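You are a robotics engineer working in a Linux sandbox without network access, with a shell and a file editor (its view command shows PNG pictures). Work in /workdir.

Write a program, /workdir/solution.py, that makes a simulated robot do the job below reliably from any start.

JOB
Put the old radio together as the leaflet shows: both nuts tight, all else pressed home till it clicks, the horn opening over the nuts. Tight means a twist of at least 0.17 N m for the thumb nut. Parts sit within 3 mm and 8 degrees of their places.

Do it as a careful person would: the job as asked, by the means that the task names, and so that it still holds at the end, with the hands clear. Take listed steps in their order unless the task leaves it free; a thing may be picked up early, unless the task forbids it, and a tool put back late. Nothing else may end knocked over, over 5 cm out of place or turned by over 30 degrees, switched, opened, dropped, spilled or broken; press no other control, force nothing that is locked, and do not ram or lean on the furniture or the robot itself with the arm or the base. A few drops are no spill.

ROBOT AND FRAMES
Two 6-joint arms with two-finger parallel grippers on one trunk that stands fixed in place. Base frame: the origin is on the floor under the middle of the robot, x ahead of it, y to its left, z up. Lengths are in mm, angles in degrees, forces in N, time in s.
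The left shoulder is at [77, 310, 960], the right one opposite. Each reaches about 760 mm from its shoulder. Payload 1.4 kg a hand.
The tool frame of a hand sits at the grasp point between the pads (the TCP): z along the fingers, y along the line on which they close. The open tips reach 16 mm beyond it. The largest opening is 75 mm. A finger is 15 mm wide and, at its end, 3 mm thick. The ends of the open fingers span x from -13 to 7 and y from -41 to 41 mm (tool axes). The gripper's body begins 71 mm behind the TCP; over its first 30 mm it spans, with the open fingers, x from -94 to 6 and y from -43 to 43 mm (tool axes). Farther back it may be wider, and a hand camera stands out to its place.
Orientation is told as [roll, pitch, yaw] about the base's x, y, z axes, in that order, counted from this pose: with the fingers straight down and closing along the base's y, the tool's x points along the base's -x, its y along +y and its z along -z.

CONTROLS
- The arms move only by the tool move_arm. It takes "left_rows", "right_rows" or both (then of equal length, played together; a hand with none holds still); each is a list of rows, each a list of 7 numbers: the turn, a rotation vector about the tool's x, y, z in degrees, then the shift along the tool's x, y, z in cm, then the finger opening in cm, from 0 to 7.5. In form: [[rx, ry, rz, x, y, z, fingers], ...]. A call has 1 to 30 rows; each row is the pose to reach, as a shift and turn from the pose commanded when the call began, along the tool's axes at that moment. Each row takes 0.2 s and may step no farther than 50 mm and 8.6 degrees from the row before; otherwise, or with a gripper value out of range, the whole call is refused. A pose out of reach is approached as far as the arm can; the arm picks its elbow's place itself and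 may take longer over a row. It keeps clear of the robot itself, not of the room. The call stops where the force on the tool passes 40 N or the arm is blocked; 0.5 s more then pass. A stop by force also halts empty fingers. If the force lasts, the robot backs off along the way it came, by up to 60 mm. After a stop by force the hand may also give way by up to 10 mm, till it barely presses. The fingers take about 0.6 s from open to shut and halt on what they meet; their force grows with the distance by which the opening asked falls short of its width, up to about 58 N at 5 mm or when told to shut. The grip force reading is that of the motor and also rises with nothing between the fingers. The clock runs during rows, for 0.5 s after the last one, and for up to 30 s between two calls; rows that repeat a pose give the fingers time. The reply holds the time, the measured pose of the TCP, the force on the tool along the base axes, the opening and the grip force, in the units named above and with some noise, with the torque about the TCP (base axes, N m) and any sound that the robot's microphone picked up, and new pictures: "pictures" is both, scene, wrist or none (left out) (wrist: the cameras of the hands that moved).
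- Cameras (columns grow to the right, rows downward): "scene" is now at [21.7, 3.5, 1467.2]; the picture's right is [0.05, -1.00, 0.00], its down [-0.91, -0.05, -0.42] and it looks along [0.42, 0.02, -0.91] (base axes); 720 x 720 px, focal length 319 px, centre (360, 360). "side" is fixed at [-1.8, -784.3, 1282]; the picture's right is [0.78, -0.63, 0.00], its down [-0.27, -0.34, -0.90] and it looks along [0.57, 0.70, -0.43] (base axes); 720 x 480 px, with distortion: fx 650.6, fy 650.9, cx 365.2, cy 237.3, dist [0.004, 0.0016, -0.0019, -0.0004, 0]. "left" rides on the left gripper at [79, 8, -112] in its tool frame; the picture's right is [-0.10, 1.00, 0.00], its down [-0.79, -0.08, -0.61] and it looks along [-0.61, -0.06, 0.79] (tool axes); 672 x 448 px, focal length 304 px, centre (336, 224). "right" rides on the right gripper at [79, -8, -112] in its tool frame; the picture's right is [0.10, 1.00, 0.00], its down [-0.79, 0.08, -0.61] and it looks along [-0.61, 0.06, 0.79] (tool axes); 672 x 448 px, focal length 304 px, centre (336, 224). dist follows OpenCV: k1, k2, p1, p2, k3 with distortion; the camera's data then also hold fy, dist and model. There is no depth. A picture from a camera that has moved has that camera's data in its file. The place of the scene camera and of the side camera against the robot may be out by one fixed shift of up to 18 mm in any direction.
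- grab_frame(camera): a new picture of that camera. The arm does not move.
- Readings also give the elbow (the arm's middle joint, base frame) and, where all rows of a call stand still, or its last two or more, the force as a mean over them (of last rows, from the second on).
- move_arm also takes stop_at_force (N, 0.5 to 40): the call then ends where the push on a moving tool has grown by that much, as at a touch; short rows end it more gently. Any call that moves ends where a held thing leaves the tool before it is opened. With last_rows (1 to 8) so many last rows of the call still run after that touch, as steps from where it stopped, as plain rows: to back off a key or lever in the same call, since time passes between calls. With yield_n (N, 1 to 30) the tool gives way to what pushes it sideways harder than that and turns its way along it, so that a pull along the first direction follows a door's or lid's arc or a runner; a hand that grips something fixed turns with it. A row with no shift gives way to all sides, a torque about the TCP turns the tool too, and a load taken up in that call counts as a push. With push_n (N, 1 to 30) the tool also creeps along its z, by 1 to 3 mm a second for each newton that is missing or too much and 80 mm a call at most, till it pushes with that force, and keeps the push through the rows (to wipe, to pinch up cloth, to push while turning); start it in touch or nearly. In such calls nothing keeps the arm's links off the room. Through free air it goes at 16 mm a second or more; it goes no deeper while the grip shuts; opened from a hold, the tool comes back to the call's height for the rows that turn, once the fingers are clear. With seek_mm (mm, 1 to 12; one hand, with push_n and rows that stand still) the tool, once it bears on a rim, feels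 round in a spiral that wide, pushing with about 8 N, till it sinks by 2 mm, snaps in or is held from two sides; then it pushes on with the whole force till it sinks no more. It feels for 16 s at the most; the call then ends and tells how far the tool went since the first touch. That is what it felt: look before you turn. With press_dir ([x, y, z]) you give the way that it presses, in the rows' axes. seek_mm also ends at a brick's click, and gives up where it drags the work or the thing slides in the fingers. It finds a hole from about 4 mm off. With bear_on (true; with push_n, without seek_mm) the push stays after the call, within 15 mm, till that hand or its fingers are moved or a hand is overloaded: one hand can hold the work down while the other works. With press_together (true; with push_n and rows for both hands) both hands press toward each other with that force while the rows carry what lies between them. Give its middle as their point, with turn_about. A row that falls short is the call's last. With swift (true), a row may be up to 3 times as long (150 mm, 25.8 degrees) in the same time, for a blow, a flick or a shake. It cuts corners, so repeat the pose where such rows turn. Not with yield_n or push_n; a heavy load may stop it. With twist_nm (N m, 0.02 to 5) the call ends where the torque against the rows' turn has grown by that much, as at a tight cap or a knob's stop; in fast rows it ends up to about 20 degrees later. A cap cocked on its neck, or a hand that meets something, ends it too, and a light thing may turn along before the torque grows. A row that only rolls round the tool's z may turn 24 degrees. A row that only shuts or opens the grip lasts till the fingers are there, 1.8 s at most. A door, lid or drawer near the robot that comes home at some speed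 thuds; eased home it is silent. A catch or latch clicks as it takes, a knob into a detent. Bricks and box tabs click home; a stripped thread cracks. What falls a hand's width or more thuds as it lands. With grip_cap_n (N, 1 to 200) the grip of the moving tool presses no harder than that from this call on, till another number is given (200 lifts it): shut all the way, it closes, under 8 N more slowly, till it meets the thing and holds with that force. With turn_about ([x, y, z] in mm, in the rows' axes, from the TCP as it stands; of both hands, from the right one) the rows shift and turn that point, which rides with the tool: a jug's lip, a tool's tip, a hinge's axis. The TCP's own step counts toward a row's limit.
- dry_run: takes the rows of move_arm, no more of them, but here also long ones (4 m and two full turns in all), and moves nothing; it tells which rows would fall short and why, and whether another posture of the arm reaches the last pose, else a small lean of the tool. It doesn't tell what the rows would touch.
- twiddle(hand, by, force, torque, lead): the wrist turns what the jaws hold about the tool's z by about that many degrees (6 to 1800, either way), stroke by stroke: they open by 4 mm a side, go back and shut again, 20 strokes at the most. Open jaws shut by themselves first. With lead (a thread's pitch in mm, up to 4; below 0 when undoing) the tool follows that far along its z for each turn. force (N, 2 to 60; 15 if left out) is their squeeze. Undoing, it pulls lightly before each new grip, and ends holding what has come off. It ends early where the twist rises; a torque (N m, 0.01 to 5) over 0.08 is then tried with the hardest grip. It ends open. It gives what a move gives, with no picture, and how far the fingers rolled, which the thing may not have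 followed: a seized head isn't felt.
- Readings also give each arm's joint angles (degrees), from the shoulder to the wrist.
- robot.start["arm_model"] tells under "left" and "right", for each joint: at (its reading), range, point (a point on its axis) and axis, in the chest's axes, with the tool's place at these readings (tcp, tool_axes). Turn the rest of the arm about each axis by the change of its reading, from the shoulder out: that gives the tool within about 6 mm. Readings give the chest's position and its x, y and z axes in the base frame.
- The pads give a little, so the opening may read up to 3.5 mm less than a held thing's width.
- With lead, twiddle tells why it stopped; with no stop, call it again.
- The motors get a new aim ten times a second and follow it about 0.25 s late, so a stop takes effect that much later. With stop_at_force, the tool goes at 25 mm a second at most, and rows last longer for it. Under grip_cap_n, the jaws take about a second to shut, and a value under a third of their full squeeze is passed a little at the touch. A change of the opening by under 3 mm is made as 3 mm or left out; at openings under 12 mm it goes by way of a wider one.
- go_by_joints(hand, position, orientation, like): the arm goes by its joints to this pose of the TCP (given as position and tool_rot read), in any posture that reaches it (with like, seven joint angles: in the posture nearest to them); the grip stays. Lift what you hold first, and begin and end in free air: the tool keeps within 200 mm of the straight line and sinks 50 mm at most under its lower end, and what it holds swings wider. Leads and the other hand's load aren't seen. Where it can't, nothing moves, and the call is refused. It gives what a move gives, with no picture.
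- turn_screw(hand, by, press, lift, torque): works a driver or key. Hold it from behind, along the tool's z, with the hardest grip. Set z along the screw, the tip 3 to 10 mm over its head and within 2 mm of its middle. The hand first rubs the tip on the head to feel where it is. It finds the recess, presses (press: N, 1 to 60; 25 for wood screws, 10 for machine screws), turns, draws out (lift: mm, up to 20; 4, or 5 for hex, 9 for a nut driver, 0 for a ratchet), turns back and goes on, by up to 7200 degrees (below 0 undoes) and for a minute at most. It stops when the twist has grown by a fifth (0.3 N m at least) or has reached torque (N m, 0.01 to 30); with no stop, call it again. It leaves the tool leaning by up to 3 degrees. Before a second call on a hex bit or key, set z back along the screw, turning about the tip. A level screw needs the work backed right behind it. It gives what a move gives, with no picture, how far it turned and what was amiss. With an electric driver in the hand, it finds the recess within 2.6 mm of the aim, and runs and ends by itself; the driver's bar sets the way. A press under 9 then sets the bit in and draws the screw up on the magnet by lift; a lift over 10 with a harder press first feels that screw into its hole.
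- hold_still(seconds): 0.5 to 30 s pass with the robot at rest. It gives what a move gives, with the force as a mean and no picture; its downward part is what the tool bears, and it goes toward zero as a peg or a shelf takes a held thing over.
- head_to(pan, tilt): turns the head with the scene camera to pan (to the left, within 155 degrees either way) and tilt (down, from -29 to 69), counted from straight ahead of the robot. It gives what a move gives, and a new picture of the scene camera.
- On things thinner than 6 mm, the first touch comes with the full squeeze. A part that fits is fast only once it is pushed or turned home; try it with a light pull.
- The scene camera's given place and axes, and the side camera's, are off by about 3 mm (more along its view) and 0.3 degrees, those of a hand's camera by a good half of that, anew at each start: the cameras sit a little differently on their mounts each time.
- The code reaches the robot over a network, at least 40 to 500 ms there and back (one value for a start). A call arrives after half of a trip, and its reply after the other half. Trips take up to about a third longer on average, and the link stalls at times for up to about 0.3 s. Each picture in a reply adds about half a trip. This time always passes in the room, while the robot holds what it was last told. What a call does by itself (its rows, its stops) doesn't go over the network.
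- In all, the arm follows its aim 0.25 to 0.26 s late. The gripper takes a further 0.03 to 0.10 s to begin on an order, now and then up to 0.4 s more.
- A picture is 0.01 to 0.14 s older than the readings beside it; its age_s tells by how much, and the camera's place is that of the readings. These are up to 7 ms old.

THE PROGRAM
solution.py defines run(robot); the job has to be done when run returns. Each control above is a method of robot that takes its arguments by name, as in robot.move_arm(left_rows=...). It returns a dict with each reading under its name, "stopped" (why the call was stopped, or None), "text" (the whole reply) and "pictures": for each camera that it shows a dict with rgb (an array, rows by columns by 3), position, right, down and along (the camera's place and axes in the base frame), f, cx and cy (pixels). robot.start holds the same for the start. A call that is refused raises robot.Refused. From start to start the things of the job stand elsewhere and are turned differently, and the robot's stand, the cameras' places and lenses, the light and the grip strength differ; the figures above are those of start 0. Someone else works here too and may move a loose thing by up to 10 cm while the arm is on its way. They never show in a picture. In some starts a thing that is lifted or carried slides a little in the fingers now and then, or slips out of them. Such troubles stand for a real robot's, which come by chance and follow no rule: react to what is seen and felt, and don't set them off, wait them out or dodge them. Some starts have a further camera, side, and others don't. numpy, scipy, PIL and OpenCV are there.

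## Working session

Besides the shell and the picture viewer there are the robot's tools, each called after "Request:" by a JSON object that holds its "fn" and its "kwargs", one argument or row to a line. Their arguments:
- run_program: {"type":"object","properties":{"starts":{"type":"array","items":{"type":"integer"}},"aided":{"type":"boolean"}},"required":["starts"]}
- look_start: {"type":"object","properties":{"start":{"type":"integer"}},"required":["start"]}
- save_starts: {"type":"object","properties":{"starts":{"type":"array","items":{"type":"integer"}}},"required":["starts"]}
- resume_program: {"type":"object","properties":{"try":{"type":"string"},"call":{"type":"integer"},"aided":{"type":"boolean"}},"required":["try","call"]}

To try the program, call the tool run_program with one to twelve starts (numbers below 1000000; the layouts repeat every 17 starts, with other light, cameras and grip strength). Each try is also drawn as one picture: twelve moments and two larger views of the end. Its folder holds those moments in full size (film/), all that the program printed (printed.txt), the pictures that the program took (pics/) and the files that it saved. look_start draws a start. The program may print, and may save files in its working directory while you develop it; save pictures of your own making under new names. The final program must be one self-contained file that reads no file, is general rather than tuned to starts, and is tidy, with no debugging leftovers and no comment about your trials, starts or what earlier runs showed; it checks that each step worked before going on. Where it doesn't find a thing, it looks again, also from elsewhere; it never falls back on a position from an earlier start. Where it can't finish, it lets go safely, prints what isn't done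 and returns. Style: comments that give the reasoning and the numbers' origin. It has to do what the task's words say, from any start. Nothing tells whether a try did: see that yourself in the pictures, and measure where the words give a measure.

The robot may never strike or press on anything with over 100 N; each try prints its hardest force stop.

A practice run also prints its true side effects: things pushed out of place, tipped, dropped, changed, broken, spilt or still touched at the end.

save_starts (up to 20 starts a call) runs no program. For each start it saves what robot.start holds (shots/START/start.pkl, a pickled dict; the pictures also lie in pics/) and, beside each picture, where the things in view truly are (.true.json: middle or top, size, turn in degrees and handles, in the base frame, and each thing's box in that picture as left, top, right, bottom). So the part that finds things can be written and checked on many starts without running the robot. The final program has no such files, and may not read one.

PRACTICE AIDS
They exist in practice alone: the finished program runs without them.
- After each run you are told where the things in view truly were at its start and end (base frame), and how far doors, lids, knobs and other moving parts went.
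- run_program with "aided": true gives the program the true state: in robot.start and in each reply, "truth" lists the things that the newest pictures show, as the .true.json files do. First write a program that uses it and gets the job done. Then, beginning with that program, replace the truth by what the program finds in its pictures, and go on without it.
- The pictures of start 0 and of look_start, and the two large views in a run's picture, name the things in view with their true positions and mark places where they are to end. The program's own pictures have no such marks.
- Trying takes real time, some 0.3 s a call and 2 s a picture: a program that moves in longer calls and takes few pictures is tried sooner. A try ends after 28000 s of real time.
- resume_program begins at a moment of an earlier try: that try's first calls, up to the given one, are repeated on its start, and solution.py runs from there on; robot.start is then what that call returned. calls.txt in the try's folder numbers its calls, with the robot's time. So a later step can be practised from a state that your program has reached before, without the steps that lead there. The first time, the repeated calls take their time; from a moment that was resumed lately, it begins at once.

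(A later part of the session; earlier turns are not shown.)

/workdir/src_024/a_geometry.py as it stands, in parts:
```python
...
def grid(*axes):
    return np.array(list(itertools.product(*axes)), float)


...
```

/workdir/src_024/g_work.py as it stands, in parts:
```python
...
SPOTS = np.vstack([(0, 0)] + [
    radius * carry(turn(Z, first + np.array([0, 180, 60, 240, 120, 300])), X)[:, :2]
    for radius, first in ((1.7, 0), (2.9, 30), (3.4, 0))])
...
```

View /workdir/runs/024_start58/film.png

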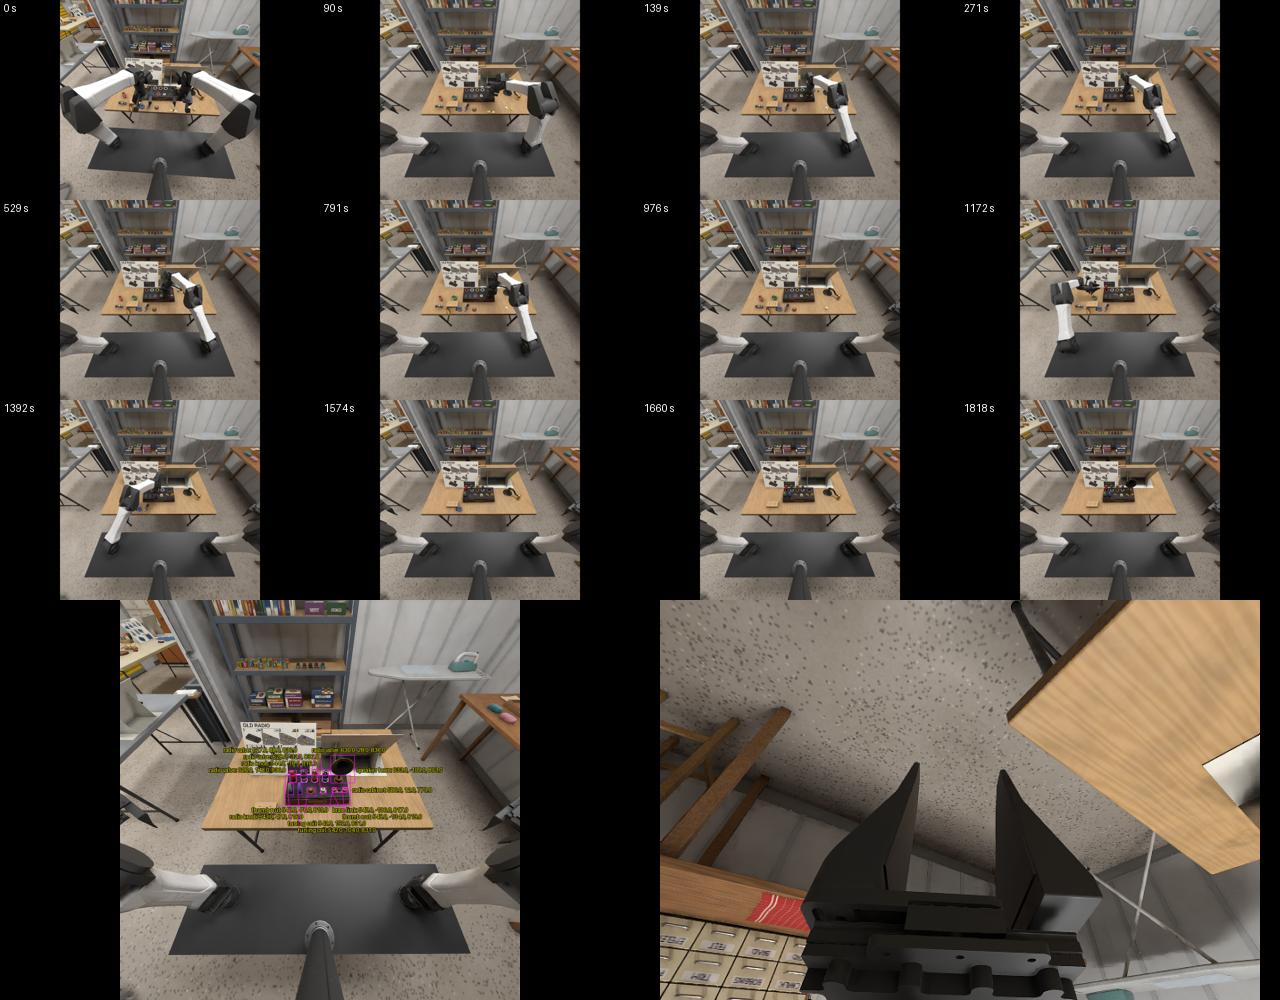

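```bash
cd /workdir; L=runs/024_start56/log.txt; n=$(grep -n "PLAN brown" $L | head -1 | cut -d: -f1); sed -n "$n,+62p" $L | cut -c1-200; sed -n "$n,550p" $L | grep seen | cut -c1-60 | paste - - -; sed -n 550,620p $L | grep -v "loose\|look" | cut -c1-180
```

```text
 766.1 PLAN brown knob R grip 8 at [-1.2  0.  23.1] z [0.34, -0.0, -0.94] cost 2.5 take 1.0 put 1.5 final
 768.7    look 313
 768.9    loose #107 0.74 [ 363.7 -486.7  753.4] z [0.01, 0.02, 1.0]
 769.0    loose #108 0.75 [ 363.6 -487.   753.2] z [0.01, 0.02, 1.0]
 769.1    loose #109 0.75 [ 363.6 -487.3  753.1] z [0.02, 0.05, 1.0]
 769.1   take brown knob [-1.2 -0.5 -1. ] [ 0.4 -1.  -0.1]
 770.4   at grip brown knob [-1.2  1.4 -2.1] [-0.4 -0.1 -0. ]
 771.3   at grip brown knob [-0.1  0.5 -0. ] [-0.   0.1 -0.1]
 772.3   gripped right gap 23.7 brown knob 24.80
 774.6    look 318
 774.8    held #110 0.73 104.81 [ 364.5 -487.3  788.5] z [0.01, 0.02, 1.0]
 774.9    held #111 0.73 108.40 [ 364.5 -487.6  788.3] z [0.02, 0.01, 1.0]
 782.6    look 320
 782.7    held #112 0.66 36.39 [498.6 -51.1 842.2] z [0.01, 0.0, 1.0]
 782.8    held #113 0.67 36.88 [498.8 -50.7 841.5] z [0.0, 0.03, 1.0]
 783.5    socket #114 0.75 [539.3 -85.2 816.9] z [0.0, -0.0, 1.0]
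 783.5   line up right gap 23.7 [-0.5 -1.5  9.1] [ 0.1  0.4 -0. ] [1.5 2.5 0.8] [ 0.1 -0.2 -0.3]
 788.0    look 322
 788.1    held #115 0.68 37.71 [497.6 -51.2 834. ] z [-0.0, -0.01, 1.0]
 788.2    held #116 0.66 35.58 [497.7 -50.8 833.5] z [-0.0, 0.01, 1.0]
 788.9    socket #117 0.76 [539.2 -88.7 818. ] z [0.01, 0.0, 1.0]
 788.9   line up right gap 23.7 [ 2.2  0.3 -0.2] [-0.3 -0.6 -0. ] [-1.6  1.5  2. ] [ 0.3  0.2 -0.1]
 788.9   lined up: tilt 20 eye [ -20.3 -111.3  118.4] gap 23.7
 788.9 STATE lined3 call 322
 793.3     dip [0. 0.] -> [-1.7 -0.3 -3.1] turn [ 0.1  0.1 -0.2] F [0.6, 0.4, 14.3] T [-0.04, -0.01, 0.02] lag [-0.1  0.8  0.3 -0.9  0.1 -0.4] 
 795.2     light [0. 0.] -> [-1.9 -0.4 -3.1] turn [ 0.2 -0.1 -0.1] F [1.8, 0.6, 12.7] T [-0.02, 0.0, 0.0] lag [ 0.   0.8  0.2 -0.  -0.2 -0.1] 
 796.2    look 325
 796.9    socket #118 0.78 [538.  -88.  816.1] z [0.01, 0.01, 1.0]
 796.9   seen [-0.6 -0.9 -1.1]
 801.5    look 327
 801.6    held #119 0.64 34.70 [497.5 -53.4 834.8] z [0.0, -0.0, 1.0]
 801.7    held #120 0.60 35.34 [497.5 -52.9 834. ] z [0.02, 0.03, 1.0]
 802.3    socket #121 0.76 [539.1 -88.3 817.9] z [0.01, 0.0, 1.0]
 802.3   line up right gap 23.7 [-0.2 -0.3  0.7] [-0.  -0.1  0. ] [-1.3  1.7  1.8] [ 0.3  0.1 -0.1]
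 802.3   lined up: tilt 20 eye [ -19.6 -113.3  119.8] gap 23.7
 807.0     dip [1.7 0. ] -> [-2.   0.3 -3.3] turn [ 0.1  0.3 -0.1] F [-6.4, -2.5, 12.4] T [0.04, -0.05, 0.01] lag [-0.   0.9  0.1 -1.1  0.  -0.3] 
 809.7     light [1.7 0. ] -> [-2.5  1.  -3. ] turn [ 0.2 -0.1  0.1] F [-5.1, -3.2, 11.3] T [0.06, -0.04, 0.05] lag [-0.1  0.8  0.4 -0.3 -0.3  0. ] 
 810.8    look 330
 811.3    socket #122 0.78 [538.2 -88.2 816.3] z [0.01, 0.01, 1.0]
 811.3   seen [-1.6  1.1 -1.3]
 815.4    look 332
 815.6    held #123 0.62 34.23 [496.5 -53.4 833.6] z [0.0, 0.0, 1.0]
 815.7    held #124 0.62 35.72 [496.6 -52.9 832.8] z [0.0, 0.03, 1.0]
 816.4    socket #125 0.75 [539.1 -88.9 818.3] z [0.01, 0.0, 1.0]
 816.4   line up right gap 23.7 [ 0.   0.8 -0.8] [-0.  -0.1 -0. ] [-1.9  1.6  2.1] [ 0.3  0.3 -0.2]
 816.4   lined up: tilt 20 eye [ -20.9 -112.8  118.3] gap 23.7
 821.8     dip [-1.7  0. ] -> [-4.3 -2.2 -3.2] turn [ 0.1  0.4 -0. ] F [1.0, 0.3, 13.7] T [0.01, -0.02, 0.0] lag [-0.   0.8  0.2 -1.2 -0.  -0.3] 
 824.1     light [-1.7  0. ] -> [-4.6 -2.4 -3.5] turn [ 0.3 -0.  -0.1] F [-3.7, -2.9, 10.9] T [0.03, -0.03, 0.03] lag [ 0.1  0.8  0.2 -0.1 -0.4 -0. ] 
 825.3    look 335
 826.0    socket #126 0.74 [537.8 -89.5 816.7] z [0.01, 0.01, 1.0]
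 826.0   seen [-3.4 -1.8 -1.8]
 830.7    look 337
 830.8    held #127 0.62 34.41 [497.6 -53.3 834.4] z [-0.0, 0.0, 1.0]
 830.9    held #128 0.60 36.53 [497.7 -52.6 833.7] z [-0.01, 0.02, 1.0]
 831.4    socket #129 0.76 [539.1 -88.1 818. ] z [0.01, 0.0, 1.0]
 831.4   line up right gap 23.7 [-0.3 -0.4  0.3] [-0.5 -0.3  0. ] [-1.1  1.8  1.9] [ 0.3  0.2 -0.2]
 831.4   lined up: tilt 20 eye [ -20.2 -113.3  119.4] gap 23.7
 835.9     dip [0.9 1.5] -> [-3.9 -0.3 -3.1] turn [-0.1  0.4  0.2] F [1.4, 0.6, 14.2] T [-0.06, -0.05, 0.03] lag [-0.   0.9  0.2 -1.4  0.1  0. ] 
 837.8     light [0.9 1.5] -> [-3.9 -0.7 -2.9] turn [ 0.1 -0.1  0.2] F [1.7, 0.2, 13.2] T [-0.04, -0.05, -0.02] lag [ 0.1  0.7  0.4 -0.3 -0.3  0.2] 
 838.8    look 340
 839.4    socket #130 0.76 [538.2 -89.1 816.5] z [0.01, 0.01, 1.0]
 839.4   seen [-3.   0.3 -1.5]
 844.5    look 342
 796.9   seen [-0.6 -0.9 -1.1]	 811.3   seen [-1.6  1.1 -1.3]	 826.0   seen [-3.4 -1.8 -1.8]
 839.4   seen [-3.   0.3 -1.5]	 855.1   seen [ 0.7 -3.3 -0.7]	 870.8   seen [-0.7  0.4 -1.2]
 885.6   seen [ 1.2 -2.1 -0.9]	 900.3   seen [-1.3  2.2 -1.4]	 914.7   seen [-2.4 -5.8 -1.5]
 928.6   seen [-2.1  0.8 -1.4]	 941.2   seen [ 0.7 -1.8 -1. ]	 953.0   seen [-3.2 -1.  -1.6]
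 966.4   seen [ 1.  -1.1 -1. ]	 978.8   seen [ 2.8  1.4 -0.8]	 992.9   seen [-2.5 -2.8 -2. ]
1006.1   seen [-1.1  2.7 -1.3]	1018.0   seen [ 2.9 -5.  -0.6]	1031.8   seen [-5.2 -1.1 -0. ]
1044.9   seen [ 2.1 -0.3 -0.6]		
1048.1   SETBACK it did not find its hole
1050.6    held #191 0.65 37.72 [498.1 -53.9 869.4] z [0.01, 0.0, 1.0]
1050.7    held #192 0.63 37.19 [498.2 -53.6 869.2] z [0.01, 0.01, 1.0]
1057.1    held #193 0.73 79.97 [409.8 -42.7 785.7] z [-0.02, 0.01, 1.0]
1057.2    held #194 0.73 79.46 [410.  -42.7 785.6] z [-0.02, 0.01, 1.0]
1059.6   laid right gap 23.7 [ 8.8  3.2 -1.6] [ 0.  -0.5 -0.2] [-0.2  0.4  0.3 -0.6  0.6 -0.1]
1066.7 survey #195 cabinet [541.3 -87.3 816.3] [ 0.  0. -0.] []
1072.7 PLAN brown knob L grip 7 at [-2.8  0.  22.8] z [0.5, -0.0, -0.87] cost 3.2 take 1.2 put 1.9 final
1079.0   take brown knob [-2.  -1.   1.1] [ 0.3 -0.4 -0.3]
1080.2   at grip brown knob [-0.3  0.1  3.1] [0.2 0.3 0.3]
1081.0   at grip brown knob [ 1.6  0.7 -0.5] [ 0. -0.  0.]
1081.9   gripped left gap 23.1 brown knob 24.80
1084.3    held #210 0.71 63.29 [412.4 -41.  787.3] z [-0.02, 0.02, 1.0]
1084.4    held #211 0.72 65.07 [412.5 -41.1 787.3] z [-0.02, 0.02, 1.0]
1089.2    held #212 0.65 33.87 [499.2 -48.8 844.3] z [-0.01, 0.03, 1.0]
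1089.3    held #213 0.64 31.91 [499.3 -48.9 844.2] z [-0.01, 0.03, 1.0]
1090.0    socket #214 0.82 [538.6 -88.6 816.4] z [0.0, -0.0, 1.0]
1090.0   line up left gap 23.1 [-1.4  4.8 11.8] [-0.6 -1.6 -0. ] [-1.1 -2.4  0.3] [-0.1  0.1  0.3]
1094.5    held #215 0.67 37.00 [495.6 -53.2 829.8] z [0.0, -0.02, 1.0]
1094.6    held #216 0.67 38.84 [495.5 -53.1 829.9] z [-0.0, -0.02, 1.0]
1095.3    socket #217 0.84 [538.9 -88.4 816.7] z [0.0, -0.0, 1.0]
1095.3   line up left gap 23.1 [-1.1 -1.2 -2.9] [0.7 0.9 0. ] [-0.9 -2.1  0.4] [ 0.   0.  -0.2]
1095.3   lined up: tilt 28 eye [-82.7  92.8  98. ] gap 23.1
1095.3 STATE lined3 call 439
1099.9     dip [0. 0.] -> [-0.5 -1.5 -1.7] turn [-0.2 -0.1  0.5] F [2.1, -0.5, 10.2] T [0.06, 0.08, -0.02] lag [ 0.1  0.5  1.  -1.2  0.   0.4] 
1101.8     light [0. 0.] -> [-1.  -1.7 -1.6] turn [0.  0.1 0.5] F [2.7, -1.5, 9.3] T [0.07, 0.05, 0.01] lag [ 0.1  0.5  0.9  0.  -0.2  0.5] 
1103.5    socket #218 0.86 [538.2 -88.  814.9] z [0.0, -0.0, 1.0]
1103.5   seen [-0.3 -2.1  0.1]
1107.8    held #219 0.67 35.12 [496.  -52.3 832.7] z [0.0, 0.01, 1.0]
1107.9    held #220 0.68 38.04 [495.9 -52.2 832.7] z [-0.0, 0.0, 1.0]
1108.5    socket #221 0.86 [540.1 -87.3 817.3] z [0.0, 0.0, 1.0]
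1108.5   line up left gap 23.1 [-1.5 -1.7 -0.5] [-0.2 -0.1 -0. ] [-0.8 -0.6  1. ] [-0.1 -0.1  0.3]
1108.5   lined up: tilt 29 eye [-84.   93.5  98.8] gap 23.1
1112.8     dip [1.7 0. ] -> [ 2.1 -1.6 -2.1] turn [-0.4 -0.4  0.1] F [2.3, -1.6, 10.6] T [0.08, 0.1, 0.0] lag [-0.1  0.7  0.4 -0.5  0.3 -0.1] 
1114.7     light [1.7 0. ] -> [ 2.3 -1.3 -2.2] turn [-0.1 -0.   0.1] F [-5.8, 4.6, 7.1] T [0.04, 0.05, 0.0] lag [-0.1  0.6  0.5  0.4  0.1  0.1] 
1116.5    socket #222 0.85 [539.1 -87.2 814.6] z [0.0, -0.0, 1.0]
1116.5   seen [ 3.3 -1.4  0.2]
1121.5    held #223 0.68 35.66 [497.5 -53.7 832.7] z [0.0, -0.0, 1.0]
1121.6    held #224 0.66 35.07 [497.4 -53.6 832.8] z [0.0, -0.01, 1.0]
1122.3    socket #225 0.85 [539.1 -88.9 817.8] z [-0.0, 0.0, 1.0]
1122.3   line up left gap 23.1 [ 0.1  0.1 -1. ] [ 0.1  0.3 -0. ] [-0.4 -2.3  1.5] [ 0.  -0.1 -0. ]
1122.3   lined up: tilt 29 eye [-81.3  93.4  98.5] gap 23.1
1126.3     dip [-1.7  0. ] -> [ 0.4  2.1 -6.8] turn [-0.2 -0.   0.4] F [-3.1, 1.4, 0.8] T [0.02, 0.0, 0.0] lag [-0.3  0.1  0.6 -0.4  0.3  0.1] 
1128.2     light [-1.7  0. ] -> [  1.1   3.5 -11.3] turn [-0.2 -0.1  0.2] F [-4.7, 2.3, -0.1] T [-0.01, -0.09, 0.06] lag [-0.2  0.6 -0.5  1.5  0.1  0.1] 
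1129.4    socket #226 0.87 [540.6 -85.7 816.3] z [0.0, -0.0, 1.0]
```

```bash
cd /workdir; cat > /tmp/s.py <<'EOF'
exec(open('/workdir/dev/lib.py').read())
rng=np.random.default_rng(0)
G=grid(np.arange(-5,5.1,.5),np.arange(-5,5.1,.5));Dm=cdist(G,G)
K=np.exp(-.5*(Dm/1.2)**2)
def trial(mode,cap):
    h=rng.normal(0,.8 if rng.random()<.85 else 2,2);b=rng.normal(0,.8,2);seen=[];off=[]
    for k in range(19):
        if mode==0: s=SPOTS[k]
        elif mode==1: s=SPOTS[k]-(np.sum(off,0)/(len(off)+1) if off else 0)
        elif mode==2:
            odds=(1+(G**2).sum(1)/4)**-2.5
            for p in seen: odds=odds*(1-.8*np.exp(-((G-p)**2).sum(1)/1.8))
            s=G[(K@odds).argmax()]-(np.sum(off,0)/(len(off)+1) if off else 0)
        elif mode==3: s=0.75*np.sqrt(k)*np.array([np.cos(2.4*k),np.sin(2.4*k)])-(np.sum(off,0)/(len(off)+1) if off else 0)
        p=s+b+rng.normal(0,.7,2)
        if np.linalg.norm(p-h)<cap: return k+1
        seen.append(p+rng.normal(0,.6,2));off.append(seen[-1]-s)
    return 25
for cap in (1,1.5,2):
  for m in range(4):
    n=np.array([trial(m,cap) for _ in range(1500)]);print(cap,m,'mean %.2f first %.2f >7 %.3f fail %.3f'%(n.mean(),(n==1).mean(),(n>7).mean(),(n>19).mean()))
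EOF
python /tmp/s.py; L=runs/024_start58/log.txt; sed -n 595,660p $L | grep -v "loose" | cut -c1-200
```

```text
1 0 mean 9.25 first 0.24 >7 0.352 fail 0.235
1 1 mean 10.01 first 0.22 >7 0.369 fail 0.280
1 2 mean 5.62 first 0.22 >7 0.211 fail 0.070
1 3 mean 7.90 first 0.20 >7 0.313 fail 0.167
1.5 0 mean 3.78 first 0.45 >7 0.108 fail 0.027
1.5 1 mean 3.77 first 0.46 >7 0.103 fail 0.037
1.5 2 mean 3.21 first 0.42 >7 0.085 fail 0.026
1.5 3 mean 3.36 first 0.42 >7 0.083 fail 0.027
2 0 mean 2.35 first 0.62 >7 0.046 fail 0.007
2 1 mean 2.30 first 0.62 >7 0.039 fail 0.008
2 2 mean 2.31 first 0.63 >7 0.047 fail 0.019
2 3 mean 2.18 first 0.62 >7 0.039 fail 0.007
1192.1    look 508
1192.2    held #230 0.68 102.95 [435.8 477.  792.1] z [-0.06, -1.0, 0.08]
1192.3    held #231 0.66 100.63 [436.  478.7 791. ] z [-0.06, -1.0, 0.08]
1200.1    look 510
1200.2    held #232 0.58 87.23 [513.3 402.  799.6] z [-0.53, 0.85, 0.06]
1200.3    held #233 0.59 94.35 [513.1 402.1 799.8] z [-0.53, 0.85, 0.07]
1203.9   laid left gap 31.4 [-2.2 -1.  -0.5] [-0.1  0.  -0.2] [-0.   0.2  0.1 -0.2  0.4 -0.3]
1210.4    look 515
1212.2 PLAN silver valve L grip 13 at [-3.1  0.  51.6] z [0.77, -0.0, -0.64] cost 3.5 take 1.7 put 1.8 final
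1218.5    look 517
1218.9   take silver valve [-0.7  1.2  0.4] [ 0.2 -0.4 -0.6]
1220.8   at grip silver valve [ 0.  -2.7 -0.5] [0.5 0.1 0.1]
1221.8   gripped left gap 31.4 silver valve 33.00
1225.1    look 521
1225.2    held #253 0.48 132.58 [507.8 404.7 799.6] z [-0.54, 0.84, -0.0]
1225.3    held #254 0.67 151.29 [509.  403.1 796.1] z [-0.54, 0.84, 0.03]
1225.3   slid [ 0.9 -0.2 -3. ] [-0.2  0.   1.3]
1234.9    look 523
1235.0    held #255 0.31 -1.91 [621.4  89.4 821.4] z [0.0, 0.02, 1.0]
1235.1    held #256 0.71 26.05 [644.2  96.5 822.5] z [-0.27, -0.07, 0.96]
1235.1   slid [25.3 -1.3  0.2] [ -0.7 -16.2  -3.3]
1235.8    socket #257 0.71 [579.5  14.9 813.4] z [0.0, 0.0, 1.0]
1235.8   line up left gap 31.5 [24.4  0.2  6.4] [ -0.1 -16.4  -0. ] [-0.6 -1.   0.7] [-0.1  0.1 -2.1]
1235.8   SETBACK the way is out of reach
1240.4    look 525
1240.6    held #258 0.72 31.23 [644.5  97.7 857.1] z [-0.27, -0.06, 0.96]
1240.7    held #259 0.70 31.51 [644.4  97.7 857. ] z [-0.26, -0.06, 0.96]
1247.4    look 527
1247.6    held #260 0.69 69.92 [610.9 239.5 784.6] z [0.0, -0.0, 1.0]
1247.7    held #261 0.67 68.93 [610.9 239.5 784.7] z [0.0, -0.0, 1.0]
1252.6   laid left gap 31.5 [-7.5  0.5  2.8] [-0.1  0.4 -0.1] [-0.1  0.2  0.2 -0.6  0.   0. ]
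1262.7 survey #262 cabinet [580.3  15.7 812.5] [ 0.  -0.   1.1] []
1269.3    look 534
```

```bash
cd /workdir; L=runs/024_start55/log.txt; sed -n 1000,1160p $L | grep -v "loose.*[0-9] [0-9.-]* [01].[0-9][0-9] \[" | cut -c1-200
```

```text
1638.9    look 647
1639.0    held #447 0.85 71.65 [540.7  -3.9 816. ] z [-0.03, 0.02, 1.0]
1639.1    socket #448 0.96 [583.3 -95.8 815.4] z [-0.01, 0.0, 1.0]
1639.1   line up left gap 48.6 [ 0.5 -1.8 -1.5] [ 1.2 -0.7 -1. ] [ 0.9 -0.1 -0.4] [ 0.6 -0.2 -0. ]
1639.1   lined up: tilt 61 eye [  0.3 149.7  69.6] gap 48.6
1643.4     dip [-1.7  0. ] -> [ 2.3  0.3 -2.1] turn [-0.6 -1.   0. ] F [-0.7, -0.2, 4.2] T [0.12, 0.11, -0.02] lag [-0.1  0.7  0.1  0.6  0.3 -0. ] 
1646.2     light [-1.7  0. ] -> [ 2.8  0.2 -3.2] turn [-0.4 -0.2  0.1] F [-3.5, 2.6, 6.0] T [0.05, 0.16, 0.02] lag [-0.1  0.8 -0.2  2.5  1.1  0.1] 
1647.8    look 650
1648.3    socket #449 0.89 [582.6 -94.8 812.3] z [-0.0, 0.0, 1.0]
1648.3   seen [ 3.7 -0.8 -0.6]
1653.9    look 652
1654.0    held #450 0.93 82.47 [544.3  -0.7 818.4] z [-0.03, -0.02, 1.0]
1654.1    socket #451 0.98 [583.  -95.7 815.1] z [-0.01, 0.0, 1.0]
1654.1   line up left gap 48.6 [-2.6  2.   1.1] [1.1 1.2 2. ] [ 0.8 -0.3 -0.6] [ 0.5 -0.2 -0. ]
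1657.7    look 654
1657.9    held #452 0.97 82.37 [543.9  -2.8 819.4] z [0.0, 0.0, 1.0]
1658.0    socket #453 0.90 [583.9 -94.4 814.6] z [-0.01, 0.01, 1.0]
1658.0   line up left gap 48.6 [0.7 1.  2.7] [-0.7  0.3 -0.8] [-0.3  0.3 -1.3] [ 0.6 -0.3  0.1]
1658.0   lined up: tilt 60 eye [  6.  148.7  73.5] gap 48.6
1662.4     dip [0.9 1.5] -> [ 4.1 -5.2 -2. ] turn [-1.4 -1.4 -0.9] F [-1.1, 1.8, 7.7] T [0.08, 0.19, -0.02] lag [ 0.   0.4 -0.1  1.7  1.3 -0.2] 
1664.9     light [0.9 1.5] -> [ 4.5 -7.6 -2.5] turn [-0.9 -0.6 -0.6] F [1.0, 2.0, 8.1] T [0.08, 0.23, 0.02] lag [-0.1  0.6 -0.3  3.1  1.9 -0.2] 
1666.2    look 657
1666.8    socket #454 0.86 [581.3 -95.9 812. ] z [-0.0, 0.0, 1.0]
1666.8   seen [ 6.8 -6.4 -0.6]
1672.8    look 659
1673.0    held #455 0.88 65.09 [539.9  -2.4 814.9] z [-0.0, 0.01, 1.0]
1673.1    socket #456 1.00 [582.9 -95.5 815.5] z [-0.01, 0.0, 1.0]
1673.1   line up left gap 48.4 [-0.6 -2.2 -2.8] [-0.5 -0.2  0.5] [ 0.6 -0.5 -0.2] [ 0.6 -0.2 -0. ]
1673.1   lined up: tilt 61 eye [  0.8 150.5  67. ] gap 48.4
1677.4     dip [-0.9 -1.5] -> [-1.  -1.5 -5.5] turn [-0.5 -0.7 -0.5] F [-0.6, 0.0, 2.2] T [-0.05, 0.06, 0.01] lag [-0.1  0.4  0.   0.4  0.8 -0.5] 
1679.8     light [-0.9 -1.5] -> [ -1.4  -1.3 -10.6] turn [ 0.1 -0.1 -0.3] F [-0.1, -1.3, 2.2] T [-0.11, 0.0, -0.03] lag [-0.   0.3  0.3  1.6  1.1 -0.7] 
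1681.2    look 662
1681.8    socket #457 0.86 [583.2 -94.2 813.9] z [-0.0, 0.01, 1.0]
1681.8   seen [-1.2 -2.4 -9.1]
1685.6     push (5,) -> [-0.3  0.3 -1.9] turn [ 0.2 -0.3 -0.1] F [3.7, -1.1, 5.6] T [-0.03, 0.11, 0.01] lag [ 0.1  0.5 -0.1  4.5  1.7 -0.8] 
1688.0     push (7,) -> [-0.1  2.3 -3. ] turn [ 0.3 -0.2  0.1] F [3.6, -0.8, 7.8] T [-0.07, 0.09, 0.01] lag [-0.1  0.6  0.1  6.   2.4 -1. ] 
1690.3     push (9,) -> [-2.3  1.9 -4.3] turn [0.7 0.3 0. ] F [-1.7, -0.3, 7.9] T [-0.23, -0.05, -0.06] lag [ 0.   0.8  0.6  6.6  3.  -1.3] 
1692.7     push (11,) -> [-2.9  2.3 -6. ] turn [0.8 0.6 0.2] F [2.9, -1.4, 10.2] T [0.07, 0.81, -0.67] lag [ 0.1  0.9  0.5  8.4  3.7 -1.3] snap
1698.3     push (0,) -> [ 0.3  0.5 -0.8] turn [-0.2  0.6  0.7] F [5.4, -2.5, 0.2] T [0.4, 1.05, -0.54] lag [-0.1 -0.1 -0.1  0.5 -0.1  1. ] snap
1701.2    look 671
1701.3    socket #458 0.88 [585.  -92.7 815.1] z [-0.01, 0.01, 1.0]
1701.4    seated #459 0.18 [544.4   7.6 804.3] z [-0.01, -0.06, 1.0]
1701.4 FITTED blue coil rel [-8.1  0.7  1.7] [-0.4  3.8 -5.7] truth []
1701.4 STATE done10 call 671
1701.4 RESULT 10 True
1701.4 STEP 11 horn
1709.0 survey #460 cabinet [583.6 -94.9 814.9] [ 0.   0.  -0.6] []
1713.0    look 676
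1726.3 PLAN horn R grip 380 at [-17.2  -0.   79.8] z [0.77, 0.0, -0.64] cost 31.0 take 1.0 put 1.0 spare
1732.8    look 678
1733.0    loose #488 0.83 [ 719.2 -379.3  795.6] z [-0.96, -0.27, 0.01]
1733.0   take horn [-3.3 -0.1 -2.1] [0.3 0.1 0.1]
1734.3   at grip horn [ 2.  -0.7 -0.3] [-0.2  0.   0.2]
1735.2   at grip horn [3.8 1.9 1.4] [0.  0.4 0.1]
1735.2   SETBACK the fingers met something
1741.6 survey #489 cabinet [583.6 -94.9 814.9] [ 0.   0.  -0.6] []
1745.4    look 685
1756.7 PLAN horn R grip 392 at [-35.7   0.  123. ] z [0.64, 0.0, -0.77] cost 32.1 take 1.4 put 1.7 spare
1762.8    look 687
1763.0    loose #517 0.74 [ 718.8 -379.7  794.6] z [-0.96, -0.26, 0.0]
1763.1    loose #518 0.77 [ 718.5 -379.8  794.7] z [-0.96, -0.26, 0.0]
1763.2    loose #519 0.35 [ 738.3 -372.2  768.7] z [-0.95, -0.26, 0.15]
1763.3    loose #520 0.75 [ 718.8 -379.7  794.6] z [-0.96, -0.26, 0.0]
1763.3   take horn [-1.1 -0.1 -0.3] [ 0.5 -0.1 -0.1]
1764.6   at grip horn [ 0.6  0.5 -1.5] [-0.   0.3  0. ]
1765.4   at grip horn [ 1.8 -0.2  0.5] [-0.1  0.4  0.1]
1766.2   gripped right gap 18.5 horn 19.30
1768.5    look 692
1768.6    held #521 0.69 335.56 [ 713.6 -377.9  820.4] z [-0.96, -0.27, 0.03]
1768.8    held #522 0.32 344.47 [ 737.7 -391.6  785.2] z [-0.96, -0.12, 0.24]
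1774.4    look 694
1774.6    held #523 0.72 366.10 [ 495.8 -438.7  784.8] z [-0.02, 0.02, 1.0]
1774.9    held #524 0.36 368.66 [ 527.4 -425.5  765. ] z [-0.21, -0.06, 0.98]
1777.1   laid right gap 18.5 [10.3 21.3  6.5] [ 1.1 -0.4 -0.4] [-0.1  0.1  0.1 -0.3 -0.9 -0.5]
1782.0    look 699
1794.2 PLAN horn R grip 250 at [-16.3   0.7 150.2] z [-0.5, -0.84, -0.22] cost 11.9 take 5.9 put 6.0 final
1801.3    look 701
1801.5    loose #548 0.89 [ 495.5 -433.8  750. ] z [-0.0, 0.01, 1.0]
1801.5   take horn [-0.7 -0.1 -0.2] [ 0.1 -0.7  0.2]
1802.7   at grip horn [ 0.4 -1.6 -0.5] [-0.   0.1 -0.4]
1803.5   gripped right gap 27.5 horn 26.00
1805.9    look 705
1806.1    held #549 0.47 583.99 [ 492.9 -430.9  783.3] z [0.02, 0.01, 1.0]
1806.2    held #550 0.93 838.58 [ 489.  -435.2  782.5] z [0.05, 0.03, 1.0]
```

```bash
cd /workdir; ls; ls src dev | head -100; wc -l src/*; cat dev/build.sh
```

```text
dev
pics
runs
shots
solution.py
src
src_016
src_018
src_019
src_021
src_022
src_024
start0
v
dev:
base.py
benches.pkl
build.sh
cab.pkl
cab2.pkl
cabfit.py
colours.pkl
ex2.py
ex_common.py
hornfit.py
kin0.py
kinfit.py
kinfit2.py
kinfit3.py
lib.py
looks.py
mock.py
mont.py
par.py
partviews.py
pv.pkl
pvshow.py
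replay.py
shapefit.py
sub.py
t1.py
t10.py
t11.py
t12.py
t13.py
t14.py
t15.py
t16.py
t17.py
t2.py
t20.py
t21.py
t22.py
t23.py
t24.py
t25.py
t26.py
t27.py
t28.py
t29.py
t3.py
t30.py
t31.py
t32.py
t33.py
t4.py
t40.py
t41.py
t42.py
t5.py
t6.py
t7.py
t8.py
t9.py
tools.py
x1.py
x10.py
x2.py
x3.py
x4.py
x5.py
x6.py
x7.py
x8.py
x9.py

src:
a_geometry.py
b_models.py
c_vision.py
d_arm.py
e_bench.py
f_plan.py
g_work.py
z_debug.py
   280 src/a_geometry.py
   212 src/b_models.py
   280 src/c_vision.py
   301 src/d_arm.py
   490 src/e_bench.py
   357 src/f_plan.py
   667 src/g_work.py
   143 src/z_debug.py
  2730 total
#!/bin/bash
# build.sh [experiment file]  : debug build;   build.sh final : tidy build
cd /workdir
if [ "$1" = final ]; then cat src/[a-y]_*.py | grep -v '^ *TRACE(' > solution.py
else cat src/[a-y]_*.py src/z_debug.py $1 > solution.py; fi
python -m py_compile solution.py && rm -rf __pycache__ && wc -l solution.py
```

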